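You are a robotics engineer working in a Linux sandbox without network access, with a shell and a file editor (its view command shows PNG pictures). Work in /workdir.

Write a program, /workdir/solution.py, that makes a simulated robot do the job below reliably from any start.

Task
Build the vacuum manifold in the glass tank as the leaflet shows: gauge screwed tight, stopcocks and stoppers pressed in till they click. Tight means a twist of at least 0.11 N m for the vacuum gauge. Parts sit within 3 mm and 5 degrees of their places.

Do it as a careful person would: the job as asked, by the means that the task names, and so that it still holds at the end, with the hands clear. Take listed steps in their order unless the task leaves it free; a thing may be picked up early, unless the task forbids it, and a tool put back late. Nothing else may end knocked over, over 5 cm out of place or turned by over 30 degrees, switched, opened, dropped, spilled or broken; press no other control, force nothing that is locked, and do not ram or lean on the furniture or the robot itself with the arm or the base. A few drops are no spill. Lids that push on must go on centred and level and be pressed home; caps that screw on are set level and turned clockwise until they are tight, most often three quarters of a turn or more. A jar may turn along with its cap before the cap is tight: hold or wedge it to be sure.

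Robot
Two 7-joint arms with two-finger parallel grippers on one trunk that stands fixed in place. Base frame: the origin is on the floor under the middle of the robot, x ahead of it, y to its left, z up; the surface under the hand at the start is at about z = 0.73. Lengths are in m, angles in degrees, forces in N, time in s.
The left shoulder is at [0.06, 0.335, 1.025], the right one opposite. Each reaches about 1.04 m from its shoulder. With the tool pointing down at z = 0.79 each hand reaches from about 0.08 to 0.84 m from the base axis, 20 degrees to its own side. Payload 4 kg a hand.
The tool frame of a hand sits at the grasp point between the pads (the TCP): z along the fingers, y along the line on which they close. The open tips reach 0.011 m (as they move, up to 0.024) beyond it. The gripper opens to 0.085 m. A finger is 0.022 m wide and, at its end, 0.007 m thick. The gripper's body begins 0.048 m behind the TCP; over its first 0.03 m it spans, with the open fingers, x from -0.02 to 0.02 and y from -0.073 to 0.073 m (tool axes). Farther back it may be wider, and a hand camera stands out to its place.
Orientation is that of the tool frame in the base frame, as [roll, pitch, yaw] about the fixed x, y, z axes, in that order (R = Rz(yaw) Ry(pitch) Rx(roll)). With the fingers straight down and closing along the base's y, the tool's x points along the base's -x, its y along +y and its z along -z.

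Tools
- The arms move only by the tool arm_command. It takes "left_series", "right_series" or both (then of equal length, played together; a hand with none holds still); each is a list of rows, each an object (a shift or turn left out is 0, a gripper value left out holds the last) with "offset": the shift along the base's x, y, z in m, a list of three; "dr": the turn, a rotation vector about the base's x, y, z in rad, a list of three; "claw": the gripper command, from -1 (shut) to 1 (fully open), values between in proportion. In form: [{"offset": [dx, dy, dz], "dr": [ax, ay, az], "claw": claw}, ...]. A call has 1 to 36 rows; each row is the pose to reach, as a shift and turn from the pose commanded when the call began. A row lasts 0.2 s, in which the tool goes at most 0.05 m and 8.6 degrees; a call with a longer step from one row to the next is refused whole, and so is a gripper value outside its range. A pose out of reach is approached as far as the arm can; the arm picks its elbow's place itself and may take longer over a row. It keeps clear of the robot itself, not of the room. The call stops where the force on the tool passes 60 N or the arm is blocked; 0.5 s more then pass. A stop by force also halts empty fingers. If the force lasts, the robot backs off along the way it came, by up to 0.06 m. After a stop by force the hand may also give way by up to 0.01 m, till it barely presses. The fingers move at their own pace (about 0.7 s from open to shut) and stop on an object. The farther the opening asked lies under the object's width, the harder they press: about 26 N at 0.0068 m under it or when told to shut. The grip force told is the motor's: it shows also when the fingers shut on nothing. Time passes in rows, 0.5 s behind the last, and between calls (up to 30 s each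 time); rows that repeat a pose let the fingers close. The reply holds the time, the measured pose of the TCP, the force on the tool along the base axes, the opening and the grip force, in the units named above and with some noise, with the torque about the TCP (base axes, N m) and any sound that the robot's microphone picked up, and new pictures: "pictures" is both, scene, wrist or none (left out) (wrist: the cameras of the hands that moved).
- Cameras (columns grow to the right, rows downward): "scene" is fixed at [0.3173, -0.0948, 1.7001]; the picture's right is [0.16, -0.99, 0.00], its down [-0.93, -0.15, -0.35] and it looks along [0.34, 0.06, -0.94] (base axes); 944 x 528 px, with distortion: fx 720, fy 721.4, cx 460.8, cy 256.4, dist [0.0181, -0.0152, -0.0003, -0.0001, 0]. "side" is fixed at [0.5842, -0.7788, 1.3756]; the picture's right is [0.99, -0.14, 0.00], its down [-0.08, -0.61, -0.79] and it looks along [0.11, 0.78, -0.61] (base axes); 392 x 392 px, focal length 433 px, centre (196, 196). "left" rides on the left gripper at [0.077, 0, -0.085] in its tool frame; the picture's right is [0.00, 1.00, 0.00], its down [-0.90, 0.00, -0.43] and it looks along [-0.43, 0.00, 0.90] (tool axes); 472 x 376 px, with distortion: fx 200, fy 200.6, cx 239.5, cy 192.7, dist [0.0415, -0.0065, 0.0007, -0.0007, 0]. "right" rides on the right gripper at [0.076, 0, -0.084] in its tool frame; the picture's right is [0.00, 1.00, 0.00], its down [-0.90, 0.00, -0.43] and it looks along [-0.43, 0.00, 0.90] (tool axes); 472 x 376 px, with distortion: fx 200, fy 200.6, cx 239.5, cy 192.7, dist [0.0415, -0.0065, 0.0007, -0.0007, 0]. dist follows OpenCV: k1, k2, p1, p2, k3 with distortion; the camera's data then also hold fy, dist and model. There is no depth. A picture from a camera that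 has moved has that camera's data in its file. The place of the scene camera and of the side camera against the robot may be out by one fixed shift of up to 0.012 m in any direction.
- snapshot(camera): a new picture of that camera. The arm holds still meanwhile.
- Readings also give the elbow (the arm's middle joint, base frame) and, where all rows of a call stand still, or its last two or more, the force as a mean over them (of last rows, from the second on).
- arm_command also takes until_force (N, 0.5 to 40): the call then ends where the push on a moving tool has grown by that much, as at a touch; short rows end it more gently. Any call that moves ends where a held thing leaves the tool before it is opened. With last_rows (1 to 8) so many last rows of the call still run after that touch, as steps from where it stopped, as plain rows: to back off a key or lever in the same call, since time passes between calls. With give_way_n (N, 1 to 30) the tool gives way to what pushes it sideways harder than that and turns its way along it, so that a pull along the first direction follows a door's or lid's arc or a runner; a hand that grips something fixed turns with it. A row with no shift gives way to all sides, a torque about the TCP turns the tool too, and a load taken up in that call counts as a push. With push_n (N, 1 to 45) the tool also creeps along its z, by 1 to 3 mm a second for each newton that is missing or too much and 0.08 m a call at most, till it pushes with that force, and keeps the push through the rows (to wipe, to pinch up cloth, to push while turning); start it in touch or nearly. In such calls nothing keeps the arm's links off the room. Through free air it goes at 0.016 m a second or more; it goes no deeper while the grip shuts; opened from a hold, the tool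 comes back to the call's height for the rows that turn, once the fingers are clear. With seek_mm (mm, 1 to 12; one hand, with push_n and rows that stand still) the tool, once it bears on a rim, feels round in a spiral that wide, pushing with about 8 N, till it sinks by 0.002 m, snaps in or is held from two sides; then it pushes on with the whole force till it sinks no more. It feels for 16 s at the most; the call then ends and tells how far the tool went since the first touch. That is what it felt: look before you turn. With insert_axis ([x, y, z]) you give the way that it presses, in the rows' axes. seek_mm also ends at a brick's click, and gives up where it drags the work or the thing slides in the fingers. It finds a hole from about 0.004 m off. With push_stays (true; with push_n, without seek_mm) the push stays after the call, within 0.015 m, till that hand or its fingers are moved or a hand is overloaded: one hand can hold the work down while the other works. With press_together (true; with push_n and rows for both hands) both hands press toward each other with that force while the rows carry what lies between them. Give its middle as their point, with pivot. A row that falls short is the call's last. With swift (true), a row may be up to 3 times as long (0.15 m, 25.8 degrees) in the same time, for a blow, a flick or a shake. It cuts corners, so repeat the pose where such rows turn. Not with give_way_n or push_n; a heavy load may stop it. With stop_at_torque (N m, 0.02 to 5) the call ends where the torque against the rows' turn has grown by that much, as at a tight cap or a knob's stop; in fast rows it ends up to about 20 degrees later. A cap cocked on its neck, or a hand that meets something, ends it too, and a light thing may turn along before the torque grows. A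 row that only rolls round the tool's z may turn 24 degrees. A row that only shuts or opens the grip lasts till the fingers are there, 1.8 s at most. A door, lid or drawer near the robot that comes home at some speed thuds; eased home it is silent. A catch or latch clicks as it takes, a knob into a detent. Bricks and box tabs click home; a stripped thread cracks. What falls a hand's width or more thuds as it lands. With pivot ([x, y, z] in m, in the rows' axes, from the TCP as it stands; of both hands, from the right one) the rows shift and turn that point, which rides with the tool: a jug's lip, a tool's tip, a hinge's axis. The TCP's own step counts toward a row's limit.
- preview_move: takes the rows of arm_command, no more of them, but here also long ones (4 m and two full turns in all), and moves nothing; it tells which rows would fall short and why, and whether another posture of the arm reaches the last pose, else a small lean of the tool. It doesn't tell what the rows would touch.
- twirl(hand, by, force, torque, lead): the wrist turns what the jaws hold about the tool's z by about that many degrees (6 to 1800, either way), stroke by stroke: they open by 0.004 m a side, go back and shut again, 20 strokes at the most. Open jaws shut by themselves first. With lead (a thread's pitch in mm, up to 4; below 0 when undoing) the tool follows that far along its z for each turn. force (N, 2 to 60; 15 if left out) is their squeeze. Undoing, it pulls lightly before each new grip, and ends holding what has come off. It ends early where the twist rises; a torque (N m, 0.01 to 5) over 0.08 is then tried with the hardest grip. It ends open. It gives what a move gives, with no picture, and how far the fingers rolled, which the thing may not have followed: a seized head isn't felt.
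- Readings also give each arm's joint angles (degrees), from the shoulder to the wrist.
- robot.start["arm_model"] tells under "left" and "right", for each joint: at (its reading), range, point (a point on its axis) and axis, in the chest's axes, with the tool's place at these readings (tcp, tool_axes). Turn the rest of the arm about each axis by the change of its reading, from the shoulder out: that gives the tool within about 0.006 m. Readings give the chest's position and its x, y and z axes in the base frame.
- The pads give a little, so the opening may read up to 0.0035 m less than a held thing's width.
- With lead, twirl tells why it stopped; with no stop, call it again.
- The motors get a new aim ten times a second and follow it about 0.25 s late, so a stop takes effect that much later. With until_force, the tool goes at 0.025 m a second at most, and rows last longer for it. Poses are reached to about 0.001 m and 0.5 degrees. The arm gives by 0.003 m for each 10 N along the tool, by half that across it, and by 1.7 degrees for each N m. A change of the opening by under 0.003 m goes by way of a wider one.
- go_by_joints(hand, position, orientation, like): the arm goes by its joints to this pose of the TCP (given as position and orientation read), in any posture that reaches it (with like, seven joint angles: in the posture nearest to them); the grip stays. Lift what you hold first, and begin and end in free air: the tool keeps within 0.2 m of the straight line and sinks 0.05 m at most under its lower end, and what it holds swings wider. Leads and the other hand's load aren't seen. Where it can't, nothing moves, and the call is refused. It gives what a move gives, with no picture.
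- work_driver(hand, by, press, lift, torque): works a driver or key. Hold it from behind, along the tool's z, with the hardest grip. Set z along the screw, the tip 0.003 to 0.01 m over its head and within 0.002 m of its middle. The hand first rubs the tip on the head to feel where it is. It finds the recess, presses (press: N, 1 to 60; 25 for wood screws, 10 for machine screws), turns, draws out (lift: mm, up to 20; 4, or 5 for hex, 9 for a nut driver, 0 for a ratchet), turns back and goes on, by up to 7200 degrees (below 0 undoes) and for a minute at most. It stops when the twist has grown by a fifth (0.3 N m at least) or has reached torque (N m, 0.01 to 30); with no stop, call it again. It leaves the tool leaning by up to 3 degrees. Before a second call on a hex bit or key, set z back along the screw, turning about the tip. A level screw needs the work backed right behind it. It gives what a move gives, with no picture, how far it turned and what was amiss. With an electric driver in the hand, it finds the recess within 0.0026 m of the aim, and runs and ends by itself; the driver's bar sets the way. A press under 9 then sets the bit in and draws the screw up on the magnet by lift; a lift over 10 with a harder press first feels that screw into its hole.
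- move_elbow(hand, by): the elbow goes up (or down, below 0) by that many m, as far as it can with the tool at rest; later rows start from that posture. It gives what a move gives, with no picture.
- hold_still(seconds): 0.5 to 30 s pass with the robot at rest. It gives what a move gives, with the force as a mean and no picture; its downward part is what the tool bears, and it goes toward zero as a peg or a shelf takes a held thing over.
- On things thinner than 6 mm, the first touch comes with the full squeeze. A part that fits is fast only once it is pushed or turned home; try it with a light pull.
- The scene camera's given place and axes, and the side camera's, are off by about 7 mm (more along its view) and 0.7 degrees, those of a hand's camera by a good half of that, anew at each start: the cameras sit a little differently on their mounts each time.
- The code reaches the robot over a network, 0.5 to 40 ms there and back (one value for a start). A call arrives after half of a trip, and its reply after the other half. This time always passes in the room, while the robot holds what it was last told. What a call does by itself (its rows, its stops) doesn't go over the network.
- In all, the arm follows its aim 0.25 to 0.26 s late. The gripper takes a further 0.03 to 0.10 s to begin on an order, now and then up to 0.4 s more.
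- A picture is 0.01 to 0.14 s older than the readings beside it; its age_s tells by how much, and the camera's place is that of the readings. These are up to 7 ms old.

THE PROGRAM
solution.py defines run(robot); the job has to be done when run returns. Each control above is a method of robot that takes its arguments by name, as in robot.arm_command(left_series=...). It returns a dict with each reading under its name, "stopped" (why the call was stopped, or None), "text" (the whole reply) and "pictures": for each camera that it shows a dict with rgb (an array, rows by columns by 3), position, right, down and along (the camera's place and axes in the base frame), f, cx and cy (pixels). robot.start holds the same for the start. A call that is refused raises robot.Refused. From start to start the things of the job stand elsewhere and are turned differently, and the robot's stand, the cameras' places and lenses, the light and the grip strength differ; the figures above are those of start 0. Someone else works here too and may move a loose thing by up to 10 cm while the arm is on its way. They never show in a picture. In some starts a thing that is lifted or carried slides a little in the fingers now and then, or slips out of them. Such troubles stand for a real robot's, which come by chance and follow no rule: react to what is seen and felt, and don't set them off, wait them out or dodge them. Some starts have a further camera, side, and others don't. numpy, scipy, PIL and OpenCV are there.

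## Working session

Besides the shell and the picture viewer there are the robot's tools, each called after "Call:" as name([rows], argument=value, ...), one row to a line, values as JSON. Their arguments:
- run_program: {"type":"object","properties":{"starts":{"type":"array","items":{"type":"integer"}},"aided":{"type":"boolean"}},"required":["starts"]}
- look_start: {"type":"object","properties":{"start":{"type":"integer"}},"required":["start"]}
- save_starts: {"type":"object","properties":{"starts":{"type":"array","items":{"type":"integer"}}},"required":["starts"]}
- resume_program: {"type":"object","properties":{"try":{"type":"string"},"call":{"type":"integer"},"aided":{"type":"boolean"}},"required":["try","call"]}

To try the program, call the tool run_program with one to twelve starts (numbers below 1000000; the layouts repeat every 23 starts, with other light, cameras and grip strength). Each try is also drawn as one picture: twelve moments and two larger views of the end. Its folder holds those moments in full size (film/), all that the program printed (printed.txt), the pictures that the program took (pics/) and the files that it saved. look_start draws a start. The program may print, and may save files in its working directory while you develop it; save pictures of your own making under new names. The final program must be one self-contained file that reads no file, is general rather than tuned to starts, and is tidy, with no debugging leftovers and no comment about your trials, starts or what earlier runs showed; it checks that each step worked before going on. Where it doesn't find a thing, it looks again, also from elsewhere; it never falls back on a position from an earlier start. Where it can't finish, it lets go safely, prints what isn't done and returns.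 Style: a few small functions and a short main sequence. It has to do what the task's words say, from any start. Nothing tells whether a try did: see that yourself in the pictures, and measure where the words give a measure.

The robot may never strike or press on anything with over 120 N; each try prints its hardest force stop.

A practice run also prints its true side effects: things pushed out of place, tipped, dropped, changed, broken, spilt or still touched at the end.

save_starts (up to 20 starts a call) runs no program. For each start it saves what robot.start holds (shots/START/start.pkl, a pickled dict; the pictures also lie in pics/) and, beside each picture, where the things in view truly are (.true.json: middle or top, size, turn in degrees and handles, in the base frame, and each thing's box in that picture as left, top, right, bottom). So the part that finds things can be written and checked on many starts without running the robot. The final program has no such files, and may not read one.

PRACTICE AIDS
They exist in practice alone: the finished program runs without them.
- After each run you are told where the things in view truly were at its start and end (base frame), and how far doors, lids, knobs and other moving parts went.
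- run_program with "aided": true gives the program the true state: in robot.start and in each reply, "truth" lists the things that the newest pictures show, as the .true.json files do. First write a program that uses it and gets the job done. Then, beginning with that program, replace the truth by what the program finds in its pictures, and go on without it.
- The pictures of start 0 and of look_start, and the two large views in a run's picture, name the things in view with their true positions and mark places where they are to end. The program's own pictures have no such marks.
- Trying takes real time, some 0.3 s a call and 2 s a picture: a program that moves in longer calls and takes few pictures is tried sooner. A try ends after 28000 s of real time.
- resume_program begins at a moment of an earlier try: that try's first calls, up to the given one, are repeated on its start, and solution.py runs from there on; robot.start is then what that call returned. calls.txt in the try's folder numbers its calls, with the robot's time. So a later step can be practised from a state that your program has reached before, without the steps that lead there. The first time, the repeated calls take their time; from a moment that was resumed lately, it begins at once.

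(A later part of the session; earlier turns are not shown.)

```bash
cd /workdir && cat src/c_view.py src/d_find.py
```

```text
# ---------------------------------------------------------------- pictures

class View:
    """A picture from a hand's camera with the lens's distortion taken out."""

    def __init__(self, hand, picture, tool, opening, mount):
        lens = np.array([[picture['f'], 0, picture['cx'] - 0.5],
                         [0, picture.get('fy', picture['f']), picture['cy'] - 0.5], [0, 0, 1]])
        size = picture['rgb'].shape[1::-1]
        maps = cv2.initUndistortRectifyMap(lens, np.array(picture.get('dist', [0] * 5), float), None, lens, size,
                                           cv2.CV_32FC1)
        self.rgb = cv2.remap(picture['rgb'], *maps, cv2.INTER_CUBIC, borderMode=cv2.BORDER_REPLICATE)
        self.valid = (maps[0] > 1) & (maps[0] < size[0] - 2) & (maps[1] > 1) & (maps[1] < size[1] - 2)
        self.hand, self.lens, self.smooth = hand, lens, cv2.GaussianBlur(np.float32(self.rgb), (0, 0), 0.5)
        axes = Rotation.from_matrix(np.column_stack([picture[k] for k in ('right', 'down', 'along')])).as_matrix()
        self.given = frame(np.array(picture['position']) * 1000, axes)
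        self.remount(mount)
        self.on_hand = inv(tool) @ self.pose
        self.valid &= ~self.fingers(tool, opening)

    def fingers(self, tool, opening):
        """The pixels that the hand itself may cover."""
        tip, half = fingertip(opening), opening / 2
        pad = [(11, half, tip), (11, half + 8, tip), (-11, half, tip), (11, half, tip - 38), (11, half + 14, tip - 25)]
        links = [(12, half + 1, tip - 36), (14, half + 24, tip - 28), (14, 80, -48), (14, 80, -80), (20, 9, -62)]
        palm = [(20, 0, -48), (20, 40, -48), (20, 40, -80), (20, 0, -80)]
        mask = np.zeros(self.valid.shape, np.uint8)
        for corners, side in itertools.product((pad, links, palm), (-1, 1)):
            pixels = self.pixels(apply(tool, np.multiply(corners, [1, side, 1])))
            cv2.fillConvexPoly(mask, cv2.convexHull(np.int32(pixels)), 1)
        return cv2.dilate(mask, np.ones((5, 5))) > 0

    def remount(self, mount):
        self.pose = self.given @ frame(mount[:3], turn(mount[3:]))
        self.eye = self.pose[:3, 3]

    def pixels(self, points, pose=None):
        seen = local(self.pose if pose is None else pose, points) @ self.lens.T
        return seen[..., :2] / np.maximum(seen[..., 2:], 1)

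    def bearings(self, pixels):
        return unit(np.c_[pixels, np.ones(len(pixels))] @ inv(self.lens).T)

    def rays(self, pixels):
        return self.bearings(pixels) @ self.pose[:3, :3].T

    def sees(self, pixels):
        column, row = np.moveaxis(np.rint(np.clip(pixels, 0, np.array(self.valid.shape[::-1]) - 1)).astype(int), -1, 0)
        return self.valid[row, column]

    def worth(self, points, distance, pose=None):
        """How well the camera, here or at the given poses, sees each point: 1 from within that distance."""
        far = norm(local(self.pose if pose is None else pose, points))
        return self.sees(self.pixels(points, pose)) * np.minimum(distance / far, 1) ** 3


def sample(image, pixels):
    rows = np.float32(pixels).reshape(len(pixels), -1, 2)
    return cv2.remap(image, rows, None, cv2.INTER_LINEAR).reshape(pixels.shape[:-1] + image.shape[2:])


def find_edges(view, thing, things, reach):
    """For the thing's visible edge points: the point, the way in space in which a shift of 1 mm moves it by
    the most pixels across its edge, how many pixels off the picture has that edge, and how strong it is."""
    points, along = thing.shape.outline(local(thing.pose, view.eye))
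    points, along = apply(thing.pose, points), along @ thing.pose[:3, :3].T
    keep = view.sees(view.pixels(points))
    keep[keep] = ~hidden(view.eye, points[keep], [thing] + [t for t in things if t is not thing])
    points, along = points[keep], along[keep]
    if not len(points):
        return np.zeros((0, 8))
    pixels = view.pixels(points)
    across = unit(view.pixels(points + along * 0.1) - pixels)[:, ::-1] * [1, -1]
    gain = np.sum((view.pixels(points[:, None] + np.eye(3) * 0.1) - pixels[:, None]) * across[:, None], -1) * 10
    steps = np.arange(-reach - 1, reach + 1.1, 0.5)
    profile = sample(view.smooth, pixels[:, None] + across[:, None] * steps[:, None])
    slope, steps = norm(profile[:, 2:] - profile[:, :-2]), steps[1:-1]
    before, here, after = slope[:, :-2], slope[:, 1:-1], slope[:, 2:]
    peaks = here * (here >= before) * (here > after)
    best = np.arange(len(points)), np.argmax(peaks * np.exp(-(steps[1:-1] / reach) ** 2), 1)
    between = (after - before)[best] / np.maximum((2 * here - before - after)[best], 1e-3) / 4
    return np.c_[points, gain, steps[1:-1][best[1]] + np.clip(between, -0.3, 0.3), peaks[best]]


def fit(group, views, things, slack, reaches=(4, 3, 2, 1.5, 1.5), about=None):
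    """Move the group as one till its edges lie on those of the pictures. slack: how far it may shift along
    and turn about x, y, z. Returns the share of the edges that the pictures show."""
    about = group[0].middle if about is None else about
    moved, firm = np.zeros(6), 1 / np.square(slack)
    for reach in reaches:
        rows = np.concatenate([find_edges(view, thing, things, reach) for view in views for thing in group])
        if len(rows) < 12:
            return 0
        gain, off, strength = rows[:, 3:6], rows[:, 6], np.minimum(rows[:, 7] / 20, 1)
        slopes, step = np.c_[gain, np.radians(np.cross(rows[:, :3] - about, gain))], np.zeros(6)
        for width in (reach, reach / 2, reach / 3):
            weights = strength ** 2 / (1 + ((off - slopes @ step) / width) ** 2) ** 2
            step = np.linalg.solve(slopes.T * weights @ slopes + np.diag(firm),
                                   slopes.T @ (weights * off) - firm * moved)
        for thing in group:
            thing.pose = shifted(turned(thing.pose, step[3:], about), step[:3])
        moved, about = moved + step, about + step[:3]
    return np.mean(strength * (np.abs(off - slopes @ step) < 0.8))


def matches(views):
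    """Features that two views share: the views' numbers, the two bearings and how exact they are."""
    sift = cv2.SIFT_create(contrastThreshold=0.015, enable_precise_upscale=True)
    found = [sift.detectAndCompute(cv2.cvtColor(v.rgb, cv2.COLOR_RGB2GRAY), np.uint8(v.valid)) for v in views]
    rows = []
    for i, j in itertools.combinations(range(len(views)), 2):
        for best, second in cv2.BFMatcher().knnMatch(found[i][1], found[j][1], k=2):
            if best.distance < 0.75 * second.distance:
                a, b = found[i][0][best.queryIdx], found[j][0][best.trainIdx]
                rows.append((i, j, *views[i].bearings([a.pt])[0], *views[j].bearings([b.pt])[0],
                             norm([1.4, a.size / 4, b.size / 4]) / views[i].lens[0, 0]))
    rows = np.array(rows)
    return rows[:, 0].astype(int), rows[:, 1].astype(int), rows[:, 2:5], rows[:, 5:8], rows[:, 8]


def calibrate(views):
    """How each camera truly sits on its hand, and the places in the room of the features that tell it."""
    i, j, a, b, blur = matches(views)

    def rays(mounts):
        for view in views:
            view.remount(dict(zip(HANDS, mounts.reshape(2, 6)))[view.hand])
        poses = np.array([view.pose for view in views])
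        return (poses[i, :3, 3], poses[j, :3, 3] - poses[i, :3, 3],
                np.einsum('nij,nj->ni', poses[i, :3, :3], a), np.einsum('nij,nj->ni', poses[j, :3, :3], b))

    def misses(mounts):
        _, base, one, two = rays(mounts)
        first, second = np.cross(unit(base), one), np.cross(unit(base), two)
        return np.sum(first * two, 1) / np.sqrt(np.sum(first ** 2 + second ** 2, 1) / 2 + 1e-9) / blur

    mounts, usual = np.zeros(12), np.tile([6, 6, 6, 0.6, 0.6, 0.6], 2)
    for gate in (15, 3, 0.8):
        good = np.abs(misses(mounts)) < gate
        mounts = least_squares(lambda m: np.r_[misses(m)[good], 0.2 * m / usual], mounts, loss='cauchy',
                               f_scale=gate / 4, x_scale=usual).x
    eye, base, one, two = rays(mounts)
    normal = np.cross(one, two)
    far = np.sum(np.cross(base, two) * normal, 1) / np.maximum(norm(normal) ** 2, 1e-9)
    return dict(zip(HANDS, mounts.reshape(2, 6))), (eye + one * far[:, None])[good & (far > 50) & (norm(normal) > 0.15)]


# ---------------------------------------------------------------- finding things

HUES = {'orange': (5, 7, 0.7), 'yellow': (19, 8, 0.6), 'green': (112, 30, 0.3), 'purple': (-119, 25, 0.3),
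        'red': (-24, 14, 0.35), 'blue': (180, 20, 0.55)}
CLASSES = ('dark', 'white', 'grey', 'navy', *HUES, 'table', 'other')
CELL = 3


def tones(rgb):
    """Lightness, yellowness and greenness, on a log scale."""
    red, green, blue = np.moveaxis(np.log(rgb + 4), -1, 0)
    return np.stack([(red + green + blue) / 3, red - blue, green - (red + blue) / 2], -1)


def table_tone(samples, guess):
    for _ in range(3):
        alike = (np.abs(samples - guess) < [0.5, 0.07, 0.04]).all(-1)
        guess = np.median(samples[alike], 0) if alike.sum() > 200 else guess
    return guess


def usual_table_tone(views):
    """The table is the yellowest of the large surfaces in front of the robot."""
    ground = lattice(spread(400, 850, 6), spread(-300, 350, 6), [TABLE])
    samples = np.concatenate([tones(sample(v.smooth, v.pixels(ground)[v.sees(v.pixels(ground))])) for v in views])
    return table_tone(samples, np.median(samples[samples[:, 1] > np.percentile(samples[:, 1], 65)], 0))


def classify(view, usual):
    """For each pixel, how well it suits each of CLASSES."""
    tone = tones(view.smooth)
    light, yellow, green = np.moveaxis(tone - np.float32(table_tone(tone[view.valid][::5], usual)), -1, 0)
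    strength, hue = np.hypot(yellow + 0.13, green + 0.04), np.degrees(np.arctan2(green + 0.04, yellow + 0.13))
    plain = ramp(strength, 0.45, 0.3)
    layers = [plain * ramp(np.clip(-1.5 * yellow, 0, 0.3) - light, 0.42, 0.62),
              plain * ramp(light - yellow, 0.25, 0.42),
              plain * ramp(yellow, -0.06, -0.14) * ramp(np.abs(light), 0.5, 0.3),
              ramp(yellow, -0.14, -0.24) * ramp(light, -0.05, -0.2) * ramp(strength, 0.8, 0.6)]
    for middle, width, least in HUES.values():
        layers.append(ramp(strength, least * 0.6, least) * ramp(np.abs((hue - middle + 180) % 360 - 180), width * 1.5, width * 0.7))
    layers.append(ramp(np.abs(yellow - 0.03), 0.13, 0.08) * ramp(np.abs(green), 0.06, 0.04) * ramp(light, -0.7, -0.5))
    layers.append(np.maximum(1 - plain, ramp(light, 0.3, 0.45)))
    view.classes = np.uint8(np.stack(layers, -1) * 255)


def heights_in_view(view, things):
    """For each pixel, the height at which one of the things meets its ray; infinite on the hand."""
    rows, columns = view.valid.shape
    rays = view.rays(lattice(np.arange(0.5, rows, 2), np.arange(0.5, columns, 2))[:, ::-1])
    far = np.full(len(rays), 1e4)
    for thing in things:
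        near = rays @ unit(thing.middle - view.eye) > np.cos(np.arcsin(min(1, thing.shape.radius / norm(thing.middle - view.eye))))
        far[near] = np.minimum(far[near], thing.hits(view.eye, rays[near], thing.shape.opaque).min(0, initial=1e4))
    heights = np.float32(np.where(far < 1e4, view.eye[2] + rays[:, 2] * far, 0)).reshape((rows + 1) // 2, -1)
    return np.where(view.valid, cv2.resize(cv2.dilate(heights, np.ones((2, 2))), (columns, rows), interpolation=0), 1e4)


class Search:
    """Looks for things in a set of views, within a box (low and high corner), among the things already known."""

    def __init__(self, views, low, high, known):
        self.views, self.low, self.known = views, np.array(low, float), list(known)
        self.size = tuple(np.int_((np.array(high) - low)[:2] / CELL) + 1)
        self.note()

    def note(self):
        self.heights, self.levels = {view: heights_in_view(view, self.known) for view in self.views}, {}

    def votes(self, z):
        """For each cell at this height, the share of the views that show each class there."""
        if z not in self.levels:
            total, count = np.zeros((*self.size, len(CLASSES)), np.float32), np.zeros(self.size, np.float32)
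            ground = np.c_[lattice(*map(np.arange, self.size)) * CELL + self.low[:2], np.full(np.prod(self.size), z)]
            for view in self.views:
                pixels = np.float32(view.pixels(ground)).reshape(*self.size, 2)
                seen = cv2.remap(np.uint8(self.heights[view] < z + 1), pixels, None, cv2.INTER_NEAREST)
                total += cv2.remap(view.classes, pixels, None, cv2.INTER_NEAREST) * seen[..., None]
                count += seen
            self.levels[z] = np.float16(total / 255 / np.maximum(count, min(2.5, len(self.views)))[..., None])
        return self.levels[z]

    def place(self, cell, z):
        return np.array([*(self.low[:2] + np.array(cell) * CELL), z])

    def best_views(self, point, count):
        open_ = [v for v in self.views if v.sees(v.pixels(point)) and not hidden(v.eye, point[None], self.known)[0]]
        return sorted(open_, key=lambda v: norm(v.eye - point))[:count]

    def likeness(self, kind, poses, views):
        """For each pose: the share of the shape's surface that the views show in its colour, and that area."""
        shape, poses = SHAPES[kind], np.array(poses)
        points = np.einsum('mij,kj->mki', poses[:, :3, :3], shape.patches) + poses[:, None, :3, 3]
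        normals = np.einsum('mij,kj->mki', poses[:, :3, :3], shape.patch_normals)
        classes = np.array([CLASSES.index({'tube': 'grey'}.get(c, c)) for c in shape.patch_colours])
        weights = np.where(np.isin(shape.patch_colours, ('white', 'grey', 'navy')), normals[..., 2] > 0.3, 1.0)
        weights *= np.where(shape.patch_colours == 'tube', 0.3, np.where(shape.patch_colours == 'red', 3, 1))
        good = area = 0
        for view in views:
            pixels = np.rint(np.clip(view.pixels(points), 0, np.array(view.valid.shape[::-1]) - 1)).astype(int)
            row, column = pixels[..., 1], pixels[..., 0]
            facing = np.maximum(np.sum(normals * unit(view.eye - points), -1), 0) * weights
            facing *= self.heights[view][row, column] < points[..., 2] + 1
            good, area = good + np.sum(facing * view.classes[row, column, classes], 1) / 255, area + facing.sum(1)
        return good / (area + 1), area

    def judge(self, kind, pose, views, reaches=(4, 3, 2, 1.5)):
        """The thing fitted to the views from this pose on, with a score from 0 to 1."""
        thing = Thing(kind, pose)
        edges = fit([thing], views, self.known, slack_of(thing), reaches)
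        thing.score = edges * min(1, self.likeness(kind, [thing.pose], views)[0][0] / 0.7)
        return thing

    def large_candidates(self, kind):
        """Match the outline of the top face, at every turn, with the votes for its colour."""
        solid = SHAPES[kind].solids[0]
        top = solid.middle[2] + solid.half[2]
        votes = np.float32(self.votes(TABLE + top)[..., CLASSES.index(solid.colour)])
        span = np.arange(-44, 45) * CELL
        best, turns = np.full(self.size, -1.0), np.zeros(self.size)
        for angle in range(0, 180, 3):
            points = lattice(span, span, [top - 1]) @ turn(Z * angle)
            away = np.min([distance_to(s, points) for s in SHAPES[kind].opaque], 0).reshape(len(span), -1)
            inside, around = away < 0, (away > 1) & (away < 12)
            match = cv2.filter2D(votes, -1, np.float32(inside / inside.sum() - around / around.sum()),
                                 borderType=cv2.BORDER_CONSTANT)
            turns[match > best], best = angle, np.maximum(best, match)
        for cell in summits(best, 15, 0.2, 3):
            place = self.place(cell, TABLE)
            views = self.best_views(place + Z * top, 8)
            for flip in (0, 180) if kind == 'parts stand' else (0,):
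                if views:
                    yield self.judge(kind, frame(place, turn(Z * (turns[cell] + flip))), views, (8, 5, 3, 2, 1.5))

    def blobs(self, colour, width):
        heights = TABLE + np.arange(7, 140, 7)
        votes = np.float32([self.votes(z)[..., CLASSES.index(colour)] for z in heights])
        blur = np.array([0.5, width / CELL / 3.5, width / CELL / 3.5])
        contrast = ndimage.gaussian_filter(votes, blur) - 0.7 * ndimage.gaussian_filter(votes, blur * [1, 2.5, 2.5])
        return [self.place(cell[1:], heights[cell[0]]) for cell in summits(contrast, (5, 5, 5), 0.12, 25)]

    def small_candidates(self, kind):
        groups = [[pose @ spin for spin in spins(kind)] for stand in self.known for pose in homes(stand, kind)]
        for colour, mark, width in MARKS[kind]:
            for blob in self.blobs(colour, width):
                floor = support(blob, self.known)
                poses = [shifted(p, [*(blob - apply(p, mark))[:2], floor]) for p in resting_poses(kind)]
                groups.append([p for p in poses if abs(apply(p, mark)[2] - blob[2]) < 14 + width / 4])
        for poses in filter(None, groups):
            views = self.best_views(apply(poses[0], SHAPES[kind].middle * 1.5), 6)
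            if not views:
                continue
            share, area = self.likeness(kind, poses, views)
            order = [poses[i] for i in np.argsort((0.4 - share) * area) if share[i] > 0.3]
            tried = [p for p in order if tilt(p) < 1][:1] + [p for p in order if tilt(p) > 1][:4]
            for pose in tried:
                thing = self.judge(kind, pose, views)
                yield thing
                if thing.score > 0.8:
                    break

    def find(self, wanted):
        """The best of the candidates for the wanted kinds (a list with repeats) that leave room for each other."""
        wanted, found = list(wanted), []
        for small in (False, True):
            kinds = [k for k in dict.fromkeys(wanted) if SHAPES[k].small == small]
            candidates = [t for k in kinds for t in (self.small_candidates if small else self.large_candidates)(k)]
            self.all=getattr(self,'all',[])+candidates
            for thing in sorted(candidates, key=lambda t: -t.score):
                if thing.score > 0.4 and thing.kind in wanted and not any(overlap(thing, t) for t in self.known):
                    wanted.remove(thing.kind)
                    found.append(thing)
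                    self.known.append(thing)
            if not small and found:
                self.note()
        return found


def summits(values, size, least, count):
    cells = np.argwhere((values == ndimage.maximum_filter(values, size)) & (values > least))
    return sorted(map(tuple, cells), key=lambda cell: -values[cell])[:count]
```

```bash
cd /workdir && cat src/e_room.py src/f_arm.py src/g_look.py
```

```text
# ---------------------------------------------------------------- what is in the way

LEAFLET = Hull([Solid(False, np.array([0, 177, -3]), np.array([213, 173, 5]), 'white')], [4])
TABLE_HALF = 345


def shown(views, points, colour):
    """How far the views that see each of the points show this class of colour there."""
    seen = np.array([view.sees(view.pixels(points)) for view in views])
    values = np.array([sample(view.classes, view.pixels(points))[:, CLASSES.index(colour)] for view in views])
    return np.sum(values * seen, 0) / np.maximum(seen.sum(0), 1) / 255


def find_leaflet(views, cloud):
    """The leaning plane that holds the most features; its sides are where the table shows again."""
    points = cloud[(cloud[:, 2] > TABLE + 15) & (cloud[:, 2] < TABLE + 400) & (norm(cloud[:, :2]) < 1200)]
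    a, b, c = points[np.random.default_rng(0).integers(len(points), size=(3, 600))]
    normals = unit(np.cross(b - a, c - a))
    near = np.abs(np.einsum('kij,kj->ki', points - a[:, None], normals)) < 4
    points = points[near[np.argmax(near.sum(1) * (np.abs(np.abs(normals[:, 2]) - 0.5) < 0.3))]]
    middle = points.mean(0)
    normal = np.linalg.svd(points - middle, full_matrices=False)[2][2]
    across = unit(np.cross(Z, normal * np.sign(normal[2])))
    up = np.cross(normal * np.sign(normal[2]), across)
    pose = frame(middle - up * (middle[2] - TABLE) / up[2], np.column_stack([across, up, np.cross(across, up)]))
    steps = np.arange(-300, 301)
    table = shown(views, apply(pose, lattice(steps, [12], [0])), 'table')
    beside = np.convolve(table, np.r_[np.ones(25), -np.ones(25), np.zeros(370), -np.ones(25), np.ones(25)], 'same')
    return Thing('leaflet', shifted(pose, across * steps[240 + np.argmax(beside[240:-240])]), LEAFLET)


def table_frame(leaflet):
    """At the middle of the leaflet's foot: x along it, y away from the reader."""
    across = leaflet.pose[:3, 0]
    return frame(leaflet.pose[:3, 3], np.column_stack([across, np.cross(Z, across), Z]))


def table_points(leaflet, step):
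    """Points on the table and a little beyond it, but for those under the leaflet."""
    points = lattice(spread(-TABLE_HALF - 50, TABLE_HALF + 50, step), spread(-380, 190, step), [15])
    return apply(table_frame(leaflet), points[(points[:, 1] < -5) | (np.abs(points[:, 0]) > 225)])


def surroundings(leaflet):
    """Heights for a Relief: the wall behind the table, and that with room for other people's things beside it."""
    cells = lattice(*map(np.arange, Relief.SIZE), [0]) * Relief.STEP + [*Relief.CORNER, 0]
    across, back, _ = local(table_frame(leaflet), cells).T
    out, wall = np.abs(across) - TABLE_HALF, TABLE + 2000 * (back > 205)
    beside = wall + 160 * ramp(out, 20, 60) + 180 * ramp(out, 110, 200) * (cells[:, 0] > 530)
    return wall.reshape(Relief.SIZE), beside.reshape(Relief.SIZE)


class Relief:
    """The height of what stands in each cell of the floor plan, grown sideways by each of MARGINS."""
    MARGINS, STEP, CORNER, SIZE = (0, 2, 4, 8, 14), 2, np.array([0, -800]), (620, 800)

    def __init__(self, points, floor=TABLE):
        heights = np.full(self.SIZE, floor, np.float32)
        np.maximum.at(heights, self.cells(points), np.float32(points[:, 2]))
        self.layers = {m: cv2.dilate(heights, np.uint8(norm(lattice(*[np.arange(-m, m + 1, self.STEP)] * 2)) < m + 1)
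                                     .reshape(m + 1, -1)) for m in self.MARGINS}

    def cells(self, points):
        cells = np.clip(np.rint((points[..., :2] - self.CORNER) / self.STEP).astype(int), 0, np.subtract(self.SIZE, 1))
        return cells[..., 0], cells[..., 1]

    def depth(self, points, margin):
        """How far the points would have to rise to pass over everything with this margin."""
        return np.max(self.layers[margin][self.cells(points)] - points[..., 2], -1)

    def room(self, points):
        """The widest of MARGINS with which the points can come straight down to where they are; else -1."""
        return next((m for m in self.MARGINS[::-1] if self.depth(points, m) < -1), -1)

# ---------------------------------------------------------------- moving an arm

UPPER_ARM, FOREARM, WRIST, REACH = 421, 314.5, 310, 718
USUAL_JOINTS = (-10, 10, -10, 105, 0, 65, 0)
DOWN = np.diag([-1, 1, -1])


class Trouble(Exception):
    """A step did not work."""


def attitude(spin, lean):
    """The tool's axes: fingers down, spun about the vertical, then leaning by a level vector of degrees."""
    return turn(np.cross(lean, Z)) @ turn(np.multiply.outer(spin, Z)) @ DOWN


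def paced(poses, step, angle=8):
    """Poses along the way through these, at most a step and an angle apart; the first is left out."""
    shift, turning = gap(poses[:-1], poses[1:])
    times = np.r_[0, np.cumsum(np.maximum(norm(shift) / step, norm(turning) / angle) + 1e-6)]
    ticks = spread(0, times[-1], 1)[1:]
    return frame(np.transpose([np.interp(ticks, times, poses[:, i, 3]) for i in range(3)]),
                 Slerp(times, Rotation.from_matrix(poses[:, :3, :3]))(ticks).as_matrix())


class Arm:
    def __init__(self, robot, hand):
        self.robot, self.hand, self.side = robot, hand, HANDS[hand]
        self.shoulder = np.array(robot.start['chest position']) * 1000 + [60, 335 * self.side, 0]
        self.mount, self.load, self.hold, self.parked, self.sounds = np.zeros(6), None, None, False, []
        self.read(robot.start)

    def read(self, reply):
        """Take in a reply. The load, if there is one, moves with the hand, as hold tells."""
        place, angles, opening, self.force, self.torque, self.joints = (
            np.array(reply[f'{self.hand}_{name}'])
            for name in ('position', 'orientation', 'grip_width', 'ft_force', 'wrist_torque', 'joint angles'))
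        self.pose = frame(place * 1000, Rotation.from_euler('xyz', angles, degrees=True).as_matrix())
        self.opening, self.stopped = opening * 1000, reply['stopped']
        self.sounds += re.findall(r'snap|pop', ' '.join(re.findall(r'heard:.*', reply['text'])))
        if self.load:
            self.load.pose = self.pose @ self.hold

    def picture(self):
        return self.hand, self.robot.snapshot(camera=self.hand)['pictures'][self.hand], self.pose, self.opening

    def body(self):
        return Thing('hand', self.pose, hand_shape(round(self.opening)))

    def outline(self):
        """Points on the hand and its load, in the tool's frame."""
        skin = hand_shape(round(self.opening)).skin
        return np.r_[skin, apply(self.hold, self.load.shape.skin[::3])] if self.load else skin

    def posture(self, poses, about=160):
        """The way from shoulder to wrist, the lean, and the twist of the wrist away from the arm's bearing."""
        span = poses[..., :3, 3] - WRIST * poses[..., :3, 2] - self.shoulder
        lean = unit(poses[..., :3, 2] * [1, 1, 0]) * (180 - tilt(poses))[..., None]
        spin = np.degrees(np.arctan2(-poses[..., 1, 0] - poses[..., 0, 1], poses[..., 1, 1] - poses[..., 0, 0]))
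        return span, lean, (self.side * (spin - bearing(span)) - about + 180) % 360 + about - 180

    def stance(self, place, lean, twist):
        span = place - WRIST * attitude(0, lean)[..., 2] - self.shoulder
        return frame(place, attitude(bearing(span) + self.side * twist, lean))

    def strain(self, poses):
        """How near the poses are to the arm's limits: 0 is easy, beyond 1 is out of reach."""
        span, _, twist = self.posture(poses)
        far, along = norm(span), poses[..., :3, 2]
        slope = np.arcsin(span[..., 2] / far) - np.arccos(np.clip(
            (far ** 2 + FOREARM ** 2 - UPPER_ARM ** 2) / (2 * far * FOREARM), -1, 1))
        bend = np.degrees(slope - np.arctan2(along[..., 2], np.sum(along * heading(bearing(span)), -1)))
        return np.max([0 * far, 1 + (far - REACH) / 60, (400 - far) / 80, (bend - 97) / 13, (30 - bend) / 20,
                       (np.abs(twist - 160) - 125) / 25, (-self.side * span[..., 1] - 400) / 130], 0)

    def drawn_in(self, poses, least):
        """The poses moved toward the shoulder by so much, or by more where they are out of reach."""
        span = self.posture(poses)[0]
        excess = norm(span[:, :2]) - np.sqrt(np.maximum(REACH ** 2 - span[:, 2] ** 2, 300 ** 2))
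        return shifted(poses, -heading(bearing(span)) * np.maximum(excess, least)[:, None])

    def route(self, goal, relief):
        """Poses that lead the hand and its load over all that is in the way to the goal."""
        ends, outline = np.array([self.pose, goal]), self.outline()
        span, lean, twist = self.posture(ends, np.array([np.clip(165 - self.joints[6], 90, 250), 160]))
        spin = bearing(span) + self.side * twist
        effort = max(norm(gap(*ends)[0]) / 15, (np.ptp(spin) + norm(lean[1] - lean[0])) / 6, 1)
        shares = np.c_[spread(1, 0, 1 / effort), spread(0, 1, 1 / effort)]
        poses = frame(shares @ ends[:, :3, 3], attitude(shares @ spin, shares @ lean))
        for _ in range(15):
            rise = np.maximum(relief.depth(apply(poses, outline), 14) + 15, 0)
            heights = poses[:, 2, 3] + ndimage.maximum_filter1d(rise * (rise < 380), 3)
            poses[:, 2, 3] = np.minimum(np.maximum.accumulate(heights), np.maximum.accumulate(heights[::-1])[::-1])
            poses = self.drawn_in(poses, 15 * ndimage.maximum_filter1d(rise >= 380, 5))
            if rise.max() < 1:
                break
        return np.concatenate([poses, [goal]])

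    def rows(self, poses):
        return [{'offset': list(shift / 1000), 'dr': list(np.radians(turning))}
                for shift, turning in zip(*gap(self.pose, np.array(poses)))]

    def manages(self, poses):
        """Whether the arm can go through these poses from where it is."""
        some = poses[np.unique(np.int_(np.linspace(0, len(poses) - 1, 36)))]
        try:
            return 'every row is in reach' in self.robot.preview_move(**{f'{self.hand}_series': self.rows(some)})['text']
        except self.robot.Refused:
            return False

    def command(self, poses, opening=None, **options):
        rows = self.rows(poses)
        if opening is not None:
            rows[0]['claw'] = opening / 42.5 - 1
        self.parked = False
        self.read(self.robot.arm_command(**{f'{self.hand}_series': rows}, **options))

    def follow(self, poses, step=40, **options):
        """Go through the poses; returns whether something stopped the hand."""
        rows = paced(np.array([self.pose, *poses]), step)
        for part in np.array_split(np.r_[rows, rows[-1:]], len(rows) // 35 + 1):
            self.command([*paced(np.array([self.pose, part[0]]), 48, 8.5), *part[1:]], **options)
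            if self.stopped:
                return True
        return False

    def tidy_posture(self):
        """Bring elbow and wrist back to their usual posture, with the hand where it is."""
        if np.abs(self.joints - USUAL_JOINTS)[2:6].max() > 60:
            angles = Rotation.from_matrix(self.pose[:3, :3]).as_euler('xyz', degrees=True)
            with contextlib.suppress(self.robot.Refused):
                self.read(self.robot.go_by_joints(hand=self.hand, position=list(self.pose[:3, 3] / 1000),
                                                  orientation=list(angles), like=[*USUAL_JOINTS[:6], self.joints[6]]))

    def settle(self, pose, within=0.6, tries=3):
        """Take out the error that a move has left."""
        for _ in range(tries):
            shift, turning = gap(self.pose, pose)
            if norm(shift[:2]) < within and abs(shift[2]) < 1.5 and norm(turning) < 0.5:
                break
            self.follow([pose], 10)

    def grip(self, opening):
        self.command([self.pose], opening)

# ---------------------------------------------------------------- looking round

OUTLOOKS = [((480, 230, 950), (0, 0, 0), 30), ((560, 40, 930), (20, 0, 0), 45), ((590, 100, 945), (22, -12, 0), 120),
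            ((610, 50, 945), (36, 0, 0), 215), ((520, 130, 930), (10, 0, 0), 215), ((560, 100, 940), (20, 15, 0), 290)]
PARTS = ['tank', 'rack', 'gasket', 'cover', 'tube stand', 'parts stand', 'gauge', *CARTRIDGES,
         *['tube', 'stopcock', 'stopper'] * 4]


class Bench:
    """The two arms, and what is known of the table in front of them."""

    def __init__(self, robot):
        self.arms = [Arm(robot, hand) for hand in HANDS]
        self.things, self.views, self.tones, self.wall, self.beside = [], [], {}, TABLE, TABLE

    def the(self, kind):
        return next(thing for thing in self.things if thing.kind == kind)

    def relief(self, arm, floor=TABLE):
        """What this arm has to pass over, with room for unknown things up to the floor."""
        others = [other.body() for other in self.arms if other is not arm]
        points = np.concatenate([thing.skin for thing in self.things + others if thing is not arm.load])
        return Relief(points, np.maximum(self.beside, floor))

    def travel(self, arm, goal, floor=TABLE):
        """Take the hand to the goal; the other hand makes way unless it holds something."""
        for other in self.arms:
            if other is not arm and not other.load:
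                self.park(other, floor)
        if arm.follow(arm.route(goal, self.relief(arm, floor))):
            raise Trouble(f'the {arm.hand} hand was stopped on its way')

    def park(self, arm, floor=TABLE):
        if not arm.parked:
            goal = arm.stance(np.array([330, 460 * arm.side, 1010]), 0 * Z, np.clip(165 - arm.joints[6], 60, 200))
            arm.follow(arm.route(goal, self.relief(arm, floor)))
            arm.tidy_posture()
            arm.parked = True

    def view(self, arm):
        view = View(*arm.picture(), arm.mount)
        classify(view, self.tones[arm.hand])
        self.views.append(view)
        return view

    def first_look(self):
        """Look at the table from a few fixed, high poses; that tells how the cameras sit and where the leaflet is."""
        pictures = []
        for arm in self.arms:
            for place, lean, twist in OUTLOOKS:
                mirror = np.array([1, arm.side, 1])
                self.travel(arm, arm.stance(place * mirror, lean * mirror, twist))
                pictures.append(arm.picture())
        mounts, cloud = calibrate([View(*picture, np.zeros(6)) for picture in pictures])
        self.views = [View(*picture, mounts[picture[0]]) for picture in pictures]
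        for arm in self.arms:
            views = [view for view in self.views if view.hand == arm.hand]
            arm.mount, arm.camera, self.tones[arm.hand] = mounts[arm.hand], views[0], usual_table_tone(views)
        for view in self.views:
            classify(view, self.tones[view.hand])
        self.things = [find_leaflet(self.views, cloud)]
        self.wall, self.beside = surroundings(self.the('leaflet'))

    def viewpoints(self, arm, aims, distance, relief):
        """Poses of the hand, clear of everything, from which its camera has one of the aims in the middle."""
        leans = np.r_[[(0, 0)], lattice((22, 45), (-70, -35, 0, 35, 70))]
        aim, lean, twist = lattice(range(len(aims)), range(len(leans)), (30, 80, 130, 180, 230, 290)).T
        lean = heading(bearing(aims[aim] - arm.shoulder) + leans[lean, 1]) * leans[lean, :1]
        sight = apply(arm.camera.on_hand, np.array([0, -0.2, 0.98]) * distance)
        poses = arm.stance(aims[aim], lean, twist) @ frame(-sight)
        rise = relief.depth(apply(poses, arm.outline()[::2]), 14) + 15
        poses = shifted(poses, Z * np.maximum(rise, 0)[:, None])
        return poses[(arm.strain(poses) < 1) & (rise < 120)]

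    def next_view(self, arms, points, need, earlier, distance, floor):
        """The arm and the pose whose view best adds to what the earlier ones show of the points."""
        some = np.random.default_rng(len(self.views)).choice(len(points), 10, p=need ** 2 / np.sum(need ** 2))
        aims = np.r_[[need @ points / need.sum()], points[some] if np.ptp(points, axis=0).max() > distance else points[:0]]
        eyes, options = np.array([view.eye for view in earlier] + [1e4 * Z]), []
        for arm in arms:
            poses = self.viewpoints(arm, aims, distance, self.relief(arm, floor))
            cameras = poses @ arm.camera.on_hand
            fresh = ramp(norm(cameras[:, None, :3, 3] - eyes).min(1), 0, distance / 2)
            shift, turning = gap(arm.pose, poses) if len(poses) else (poses[:, 0], poses[:, 0])
            ease = 1 / (1 + norm(shift) / 2000 + norm(turning) / 700 + arm.strain(poses) / 10 + arm.parked / 4)
            gains = np.minimum(arm.camera.worth(points, distance, cameras) * fresh[:, None], need) * ease[:, None]
            blocks = self.things + [other.body() for other in self.arms if other is not arm and not other.parked]
            options += [(gains[i, ~hidden(cameras[i, :3, 3], points, blocks)].sum(), arm, poses[i])
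                        for i in np.argsort(-gains.sum(1))[:30]]
        for gain, arm, pose in sorted(options, key=lambda option: -option[0])[:8]:
            if gain > 0.02 * len(points) and arm.manages(arm.route(pose, self.relief(arm, floor))):
                return arm, pose
        return None, None

    def look_over(self, points, want, distance, floor, views=()):
        """Add views, from about this distance, till each point has been seen from as many sides as wanted."""
        views, arms = list(views), [arm for arm in self.arms if not arm.load]
        for _ in range(24):
            seen = sum(view.worth(points, distance) * ~hidden(view.eye, points, self.things) for view in views)
            need = np.clip(want - seen + np.zeros(len(points)), 0, 1)
            arm, pose = self.next_view(arms, points, need, views, distance, floor) if need.mean() > 0.03 else (None, None)
            if not arm:
                break
            self.travel(arm, pose, floor)
            views.append(self.view(arm))
        return views
```

```bash
cd /workdir && cat dev/build.sh dev/debug.py dev/m1.py dev/lib.py dev/det.sh dev/t17.py dev/t18.py; ls dev runs dev/scenes
```

```text
#!/bin/bash
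cd /workdir; cat src/[a-y]_*.py dev/debug.py dev/$1.py > solution.py; python3 -m py_compile solution.py && wc -l solution.py

# ---- development only
import pickle, time, builtins, traceback
np.set_printoptions(precision=1, suppress=True, linewidth=200)
_log = open('log.txt', 'w'); _shots = []; _calls = [0]; _t0 = time.time(); _now = [0]
def log(*a): builtins.print(f'[{_calls[0]} {_now[0]:.0f}]', *a, file=_log, flush=True)
class Spy:
    def __init__(s, robot): s.r = robot; s.start = robot.start; s.Refused = robot.Refused; s.last = dict(robot.start)
    def __getattr__(s, name):
        def call(**kw):
            try: r = getattr(s.r, name)(**kw)
            except s.Refused as e: log('REFUSED', name, e); raise
            s.last.update(r); _calls[0] += 1; _now[0] = r.get('time_s', _now[0])
            ex = [l for l in r['text'].split('\n') if l and not any(l.startswith(k) for k in ('left_', 'right_', 'time_s', 'chest', 'left joints', 'right joints'))]
            if name == 'snapshot':
                h = kw['camera']; p = dict(r['pictures'][h]); p['rgb'] = cv2.imencode('.png', p['rgb'])[1]
                _shots.append(dict(p, cam=h, call=_calls[0], state={k: v for k, v in s.last.items() if k not in ('pictures', 'text', 'arm_model')})); log('  snap', len(_shots) - 1, h)
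            elif name == 'preview_move':
                if 'every row is in reach' not in r['text']: log('  preview', ' '.join(ex)[:300])
            else:
                h = kw.get('hand') or ('left' if 'left_series' in kw else 'right'); rows = kw.get(h + '_series', [])
                log('  ', h[0], name[:3], len(rows), *[f'{k}={v}' for k, v in kw.items() if 'series' not in k and k != 'insert_axis'], 'p', np.array(r[h + '_position']) * 1000, 'w', round(r[h + '_grip_width'] * 1000, 1),
                    'F', r[h + '_ft_force'], 'Mz', r[h + '_wrist_torque'][2], *(['q', np.int_(r[h + '_joint angles']), 'el', round(r[h + '_elbow'][2], 2)] if len(rows) > 8 else []), *[e[:60] if e.startswith('stopped in') and 'changed by' in e else e[:250] for e in ex])
            return r
        return call
def save(extra=None): pickle.dump((_shots, extra), open('shots.pkl', 'wb'))
def run(robot):
    b = Bench(Spy(robot))
    try:
        b.first_look(); log('mounts', *[a.mount for a in b.arms], 'leaflet', b.things[0].pose[:3, 3])
        b.look_over(table_points(b.the('leaflet'), 30), 3, 300, TABLE + 120, b.views)
        for a in b.arms: b.park(a, TABLE + 120)
    except Exception: log(traceback.format_exc()); print('EXC')
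    print('views', len(b.views), 'real', round(time.time() - _t0)); save()
import pickle,glob,json,time,sys,os
import numpy as np,cv2
for f in sorted(glob.glob('/workdir/src/[a-y]_*.py')): exec(compile(open(f).read(),f,'exec'))
np.set_printoptions(precision=2,suppress=True,linewidth=200)
NAME={'manifold tank':'tank','collecting rack':'rack','tank gasket':'gasket','manifold cover':'cover','collecting tube':'tube','vacuum gauge':'gauge','stopcock':'stopcock','cartridge stopper':'stopper'}
def truth(n):
    out={}
    for f in sorted(glob.glob(f'/workdir/shots/{n%23}/pics/*.true.json')):
        for t in json.load(open(f))['things']: out[(t['name'],tuple(t['centre']))]=t
    return list(out.values())
def tthing(t):
    k=NAME.get(t['name'],t['name'].split()[0]); R=turn(Z*t['yaw'])
    return Thing(k,frame(np.array(t['centre'])*1000-R@(SHAPES[k].middle-Y*2.7*(k=='stopcock')),R))
def load(run,tags=('survey',)):
    shots,log=pickle.load(open(f'/workdir/runs/{run}/shots.pkl','rb'))
    mk=lambda p,m:View(p['cam'],p,frame(np.array(p['state'][p['cam']+'_position'])*1000,Rotation.from_euler('xyz',p['state'][p['cam']+'_orientation'],degrees=True).as_matrix()),p['state'][p['cam']+'_grip_width']*1000,m)
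    V=[mk(p,np.zeros(6)) for p in shots if p['tag']=='survey']
    mounts,cloud=calibrate(V)
    V=[mk(p,mounts[p['cam']]) for p in shots if p['tag']=='survey']
    return V,mounts,cloud,[(p,mk(p,mounts[p['cam']])) for p in shots if p['tag']!='survey' and p['cam'] in HANDS]
def draw(view,things,box=None,s=3,others=None,gamma=1):
    im=view.rgb[...,::-1]
    x0,y0,x1,y1=box or (0,0,472,376)
    M=np.float32([[s,0,(0.5-x0)*s-0.5],[0,s,(0.5-y0)*s-0.5]])
    im=cv2.warpAffine(im,M,(int((x1-x0)*s),int((y1-y0)*s)),flags=cv2.INTER_CUBIC); im=(255*(im/255.)**gamma).astype(np.uint8)
    for t in things:
        P=apply(t.pose,t.shape.outline(local(t.pose,view.eye))[0]); P=P[~hidden(view.eye,P,others or things)]
        for u in view.pixels(P)@M[:,:2].T+M[:,2]:
            if abs(u).max()<5000: cv2.circle(im,(int(round(u[0])),int(round(u[1]))),1 if s>2.5 else 0,(0,0,255),-1)
    return im
def crop(view,thing,size=300,pad=1.15,things=None,gamma=1,show=True):
    c=view.pixels(thing.middle); r=max(8,pad*thing.shape.radius*200/local(view.pose,thing.middle)[2])
    return cv2.resize(draw(view,[thing] if show else [],(c[0]-r,c[1]-r,c[0]+r,c[1]+r),size/2/r,things,gamma),(size,size))
def best_views(V,t,n):
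    ok=[v for v in V if v.sees(v.pixels(apply(t.pose,t.shape.skin[::7]))).mean()>0.9]
    return sorted(ok,key=lambda v:norm(v.eye-t.middle))[:n]
def grid(ims,cols,out='/workdir/pics/a.png'):
    ims=list(ims)
    while len(ims)%cols: ims.append(ims[0]*0)
    cv2.imwrite(out,np.vstack([np.hstack(ims[i:i+cols]) for i in range(0,len(ims),cols)]))
CAM=frame((77, 0, -85), np.array([[0, 1, 0], [-0.9026, 0, -0.4306], [-0.4306, 0, 0.9026]]).T)
def pics_of(run):
    shots,extra=pickle.load(open(f'/workdir/runs/{run}/shots.pkl','rb')); out=[]
    for p in shots:
        h=p['cam']; p['rgb']=cv2.imdecode(p['rgb'],1); st=p['state']
        if h+'_position' in st: out.append((h,p,frame(np.array(st[h+'_position'])*1000,Rotation.from_euler('xyz',st[h+'_orientation'],degrees=True).as_matrix()),st[h+'_grip_width']*1000))
        else: out.append((h,p,frame(np.array(p['position'])*1000,np.column_stack([p[k] for k in('right','down','along')]))@inv(CAM),85))
    return out,extra
def load2(run,n=None):
    P,extra=pics_of(run)
    mounts,cloud=calibrate([View(*p,np.zeros(6)) for p in P[:12]])
    V=[View(*p,mounts[p[0]]) for p in P[:n]]
    tone={h:usual_table_tone([v for v in V[:12] if v.hand==h]) for h in HANDS}
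    for v in V: classify(v,tone[v.hand])
    return V,find_leaflet(V[:12],cloud)
cd /workdir/dev; L=("$@"); h=$(( (${#L[@]}+1)/2 )); export OMP_NUM_THREADS=1 OPENBLAS_NUM_THREADS=1
(python3 t17.py "${L[@]:0:$h}" > /tmp/a.txt 2>&1 &  python3 t17.py "${L[@]:$h}" > /tmp/b.txt 2>&1; wait); cat /tmp/a.txt /tmp/b.txt | sed 's/array//g; s/np.float64//g' | cut -c1-420
from lib import *
from t12 import report
for run in sys.argv[1:]:
    run=os.path.basename(run); n=int(run.split('start')[1]); V,L=load2(run,22); t0=time.time()
    P=table_points(L,30); S=Search(V,P.min(0)-40,P.max(0)+40,[L]); found=S.find(PARTS); print('t',round(time.time()-t0),end=' '); report(n,found,S)
    pickle.dump([(t.kind,t.pose) for t in [L]+found],open(f'/workdir/dev/scenes/{n%23}.pkl','wb'))
from lib import *
# crops of true things of some kinds with edge share and colour likeness
kinds=sys.argv[1].split(','); ims=[]
for run in sys.argv[2:]:
    run=os.path.basename(run); n=int(run.split('start')[1]); V,L=load2(run,22)
    known=[L]+[Thing(k,p) for k,p in pickle.load(open(f'scenes/{n%23}.pkl','rb'))[1:] if not SHAPES[k].small]
    P=table_points(L,30); S=Search(V,P.min(0)-40,P.max(0)+40,known)
    for t in truth(n):
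        T=tthing(t)
        if T.kind not in kinds: continue
        if t['tilt']>170: T.pose=T.pose@frame(Z*T.shape.height,turn(X*180))
        elif t['tilt']>5: continue
        views=S.best_views(T.middle,6); p0=T.pose.copy()
        e=fit([T],views,known,slack_of(T),(4,3,2,1.5)); l=S.likeness(T.kind,[T.pose],views)[0][0]
        print(n,T.kind,T.middle.round(),'edges %.2f like %.2f'%(e,l),'moved',*gap(p0,T.pose),[int(norm(v.eye-T.middle)) for v in views])
        row=[]
        for v in views[:4]:
            row.append(crop(v,T,150,1.3,show=False))
        v=views[0]; row.append(crop(v,T,150,1.3))
        w=__import__('copy').copy(v); c=v.classes; w.rgb=np.uint8(np.clip(c[...,CLASSES.index('white')][...,None]*np.array([1.,1,1])+c[...,CLASSES.index('red')][...,None]*np.array([1.,0,0])+c[...,CLASSES.index('dark')][...,None]*np.array([0,0,1.])+c[...,CLASSES.index('purple')][...,None]*np.array([0,1.,0]),0,255)); row.append(crop(w,T,150,1.3,show=False))
        ims.append(np.hstack(row))
grid(ims,2)
dev:
aid.py
base0.py
base1.py
build.sh
debug.py
det.sh
e1.py
e2.py
e3.py
e4.py
e5.py
e6.py
fix6.pkl
lib.py
m1.py
mosaic.py
scenes
t1.py
t10.py
t11.py
t12.py
t13.py
t14.py
t15.py
t16.py
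t17.py
t18.py
t2.py
t3.py
t4.py
t5.py
t6.py
t7.py
t8.py
t9.py
tr.py
vis0.py

dev/scenes:
0.pkl
1.pkl
2.pkl
20.pkl
21.pkl
3.pkl
4.pkl
5.pkl
6.pkl
7.pkl
8.pkl
9.pkl

runs:
003_start6
004_start6
005_start0
005_start19
005_start3
005_start7
006_start0
006_start14
006_start18
006_start19
006_start22
006_start3
006_start4
006_start5
006_start7
007_start6
008_start6
009_start6
010_start6
011_start6
012_start6
013_start6
014_start6
015_start6
016_start6
017_start6
018_start1
018_start20
019_start1
019_start20
019_start21
020_start23
020_start24
020_start25
020_start26
020_start27
020_start28
020_start29
020_start30
020_start31
020_start32
020_start43
020_start44
```

```bash
cd /workdir && cat dev/t16.py; ls shots | head -30; ls runs/020_start23 runs/020_start23/* | head -60
```

```text
# smoke test of the survey with a kinematic stand-in that replays saved pictures
from lib import *
import copy
shots,_=pickle.load(open('/workdir/runs/007_start6/shots.pkl','rb'))
class Fake:
    class Refused(Exception): pass
    def __init__(s):
        s.start=pickle.load(open('/workdir/shots/6/start.pkl','rb')); s.st=dict(s.start); s.q={h:[p for p in shots if p['tag']=='survey' and p['cam']==h] for h in HANDS}; s.n=0; s.t=0
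    def arm_command(s,**kw):
        h='left' if 'left_series' in kw else 'right'; rows=kw[h+'_series']; assert len(rows)<=36
        P=np.array([[0,0,0]]+[r['offset'] for r in rows]); R=Rotation.from_rotvec([[0,0,0]]+[r['dr'] for r in rows])
        assert norm(np.diff(P,axis=0)).max()<0.05 and np.degrees((R[1:]*R[:-1].inv()).magnitude()).max()<8.6
        s.st[h+'_position']=list(s.st[h+'_position']+P[-1]); s.st[h+'_orientation']=list((R[-1]*Rotation.from_euler('xyz',s.st[h+'_orientation'],degrees=True)).as_euler('xyz',degrees=True)); s.t+=0.5+0.2*len(rows)
        print(h,len(rows),np.array(s.st[h+'_position'])*1000,'top',(s.st[h+'_position'][2]-P[-1,2]+P[:,2].max())*1000//1,round(s.t))
        return s.st
    def preview_move(s,**kw): return {'text':'every row is in reach'}
    def snapshot(s,camera):
        if s.q[camera]:
            p=s.q[camera].pop(0); s.q[camera+'l']=p; s.tool=p['state']
        else:
            p=dict(s.q[camera+'l']); T=frame(np.array(s.st[camera+'_position'])*1000,Rotation.from_euler('xyz',s.st[camera+'_orientation'],degrees=True).as_matrix())@CAM
            p.update(position=T[:3,3]/1000,right=T[:3,0],down=T[:3,1],along=T[:3,2])
        return {'pictures':{camera:p}}
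CAM=frame((77, 0, -85), np.array([[0, 1, 0], [-0.9026, 0, -0.4306], [-0.4306, 0, 0.9026]]).T)
f=Fake(); b=Bench(f)
old=Arm.picture
def pic(self):
    first=bool(f.q[self.hand]); h,p,pose,o=old(self)
    if first: pose=frame(np.array(p['state'][h+'_position'])*1000,Rotation.from_euler('xyz',p['state'][h+'_orientation'],degrees=True).as_matrix())
    return h,p,pose,o
Arm.picture=pic
t=time.time(); b.first_look(); print(time.time()-t)
b.look_over(table_points(b.the('leaflet'), 30), 3, 300, TABLE + 120, b.views); print(len(b.views),time.time()-t)
a=b.arms[0]; print([round(float(a.strain(a.stance(np.array(p),np.array(l),t))),2) for p,l,t in OUTLOOKS])
0
1
10
11
12
13
14
15
16
17
18
19
2
20
21
22
3
4
5
6
7
8
9
runs/020_start23/calls.txt
runs/020_start23/film.png
runs/020_start23/log.txt
runs/020_start23/printed.txt
runs/020_start23/shots.pkl
runs/020_start23/solution.py

runs/020_start23:
calls.txt
film
film.png
log.txt
pics
printed.txt
shots.pkl
solution.py

runs/020_start23/film:
00_0s.png
01_7s.png
02_21s.png
03_28s.png
04_35s.png
05_48s.png
06_54s.png
07_67s.png
08_73s.png
09_80s.png
10_96s.png
11_100s.png

runs/020_start23/pics:
000_left.json
000_left.png
000_right.json
000_right.png
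000_scene.json
000_scene.png
000_side.json
000_side.png
005_left.json
005_left.png
007_left.json
007_left.png
010_left.json
010_left.png
012_left.json
012_left.png
014_left.json
014_left.png
017_left.json
017_left.png
022_right.json
022_right.png
024_right.json
024_right.png
027_right.json
027_right.png
029_right.json
029_right.png
```

```bash
cd /workdir && dev/build.sh m1 && cat dev/t12.py | head -40
```

```text
1029 solution.py
from lib import *
ALL=['tank','rack','gasket','cover','tube stand','parts stand','gauge',*CARTRIDGES]+['tube','stopcock','stopper']*4
def report(n,found,S):
    T=truth(n); out=[]; miss=list(ALL)
    for f in found: miss.remove(f.kind)
    for t in T:
        k=NAME.get(t['name'],t['name'].split()[0]); c=np.array(t['centre'])*1000
        f=min([f for f in found if f.kind==k],key=lambda f:norm(f.middle-c),default=None)
        if f is None or norm(f.middle-c)>5.5 or abs(tilt(f.pose)-t['tilt'])>8: out.append(('BAD',k,c,t['tilt'],f and (f.middle,round(tilt(f.pose)),round(f.score,2))))
    print(n,'missing',miss,*out)
    print('    ',' '.join(f"{f.kind[:3]+f.kind[-2:]}{f.score*100:.0f}"+(f'/{tilt(f.pose):.0f}' if tilt(f.pose)>3 else '') for f in found))
    rest=[t for t in S.all if t not in found and not any(overlap(t,f) for f in found)]
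    print('     false:',*[f'{t.kind}{t.score*100:.0f}{t.middle.round()}' for t in sorted(rest,key=lambda t:-t.score)[:3]])
if __name__=='__main__':
  for run in sys.argv[1:]:
    n=int(run.split('start')[1]); V,m,cloud,_=load(os.path.basename(run))
    if n in(4,5) and '006' in run: V=[v for v in V if v.hand=='right']
    t0=time.time()
    for h in HANDS:
        W=[v for v in V if v.hand==h]
        if W:
            u=usual_table_tone(W)
            for v in W: classify(v,u)
    S=Search(V,(200,-600),(1050,650),[]); found=S.find(ALL); print('t',round(time.time()-t0),end=' '); report(n,found,S)
```

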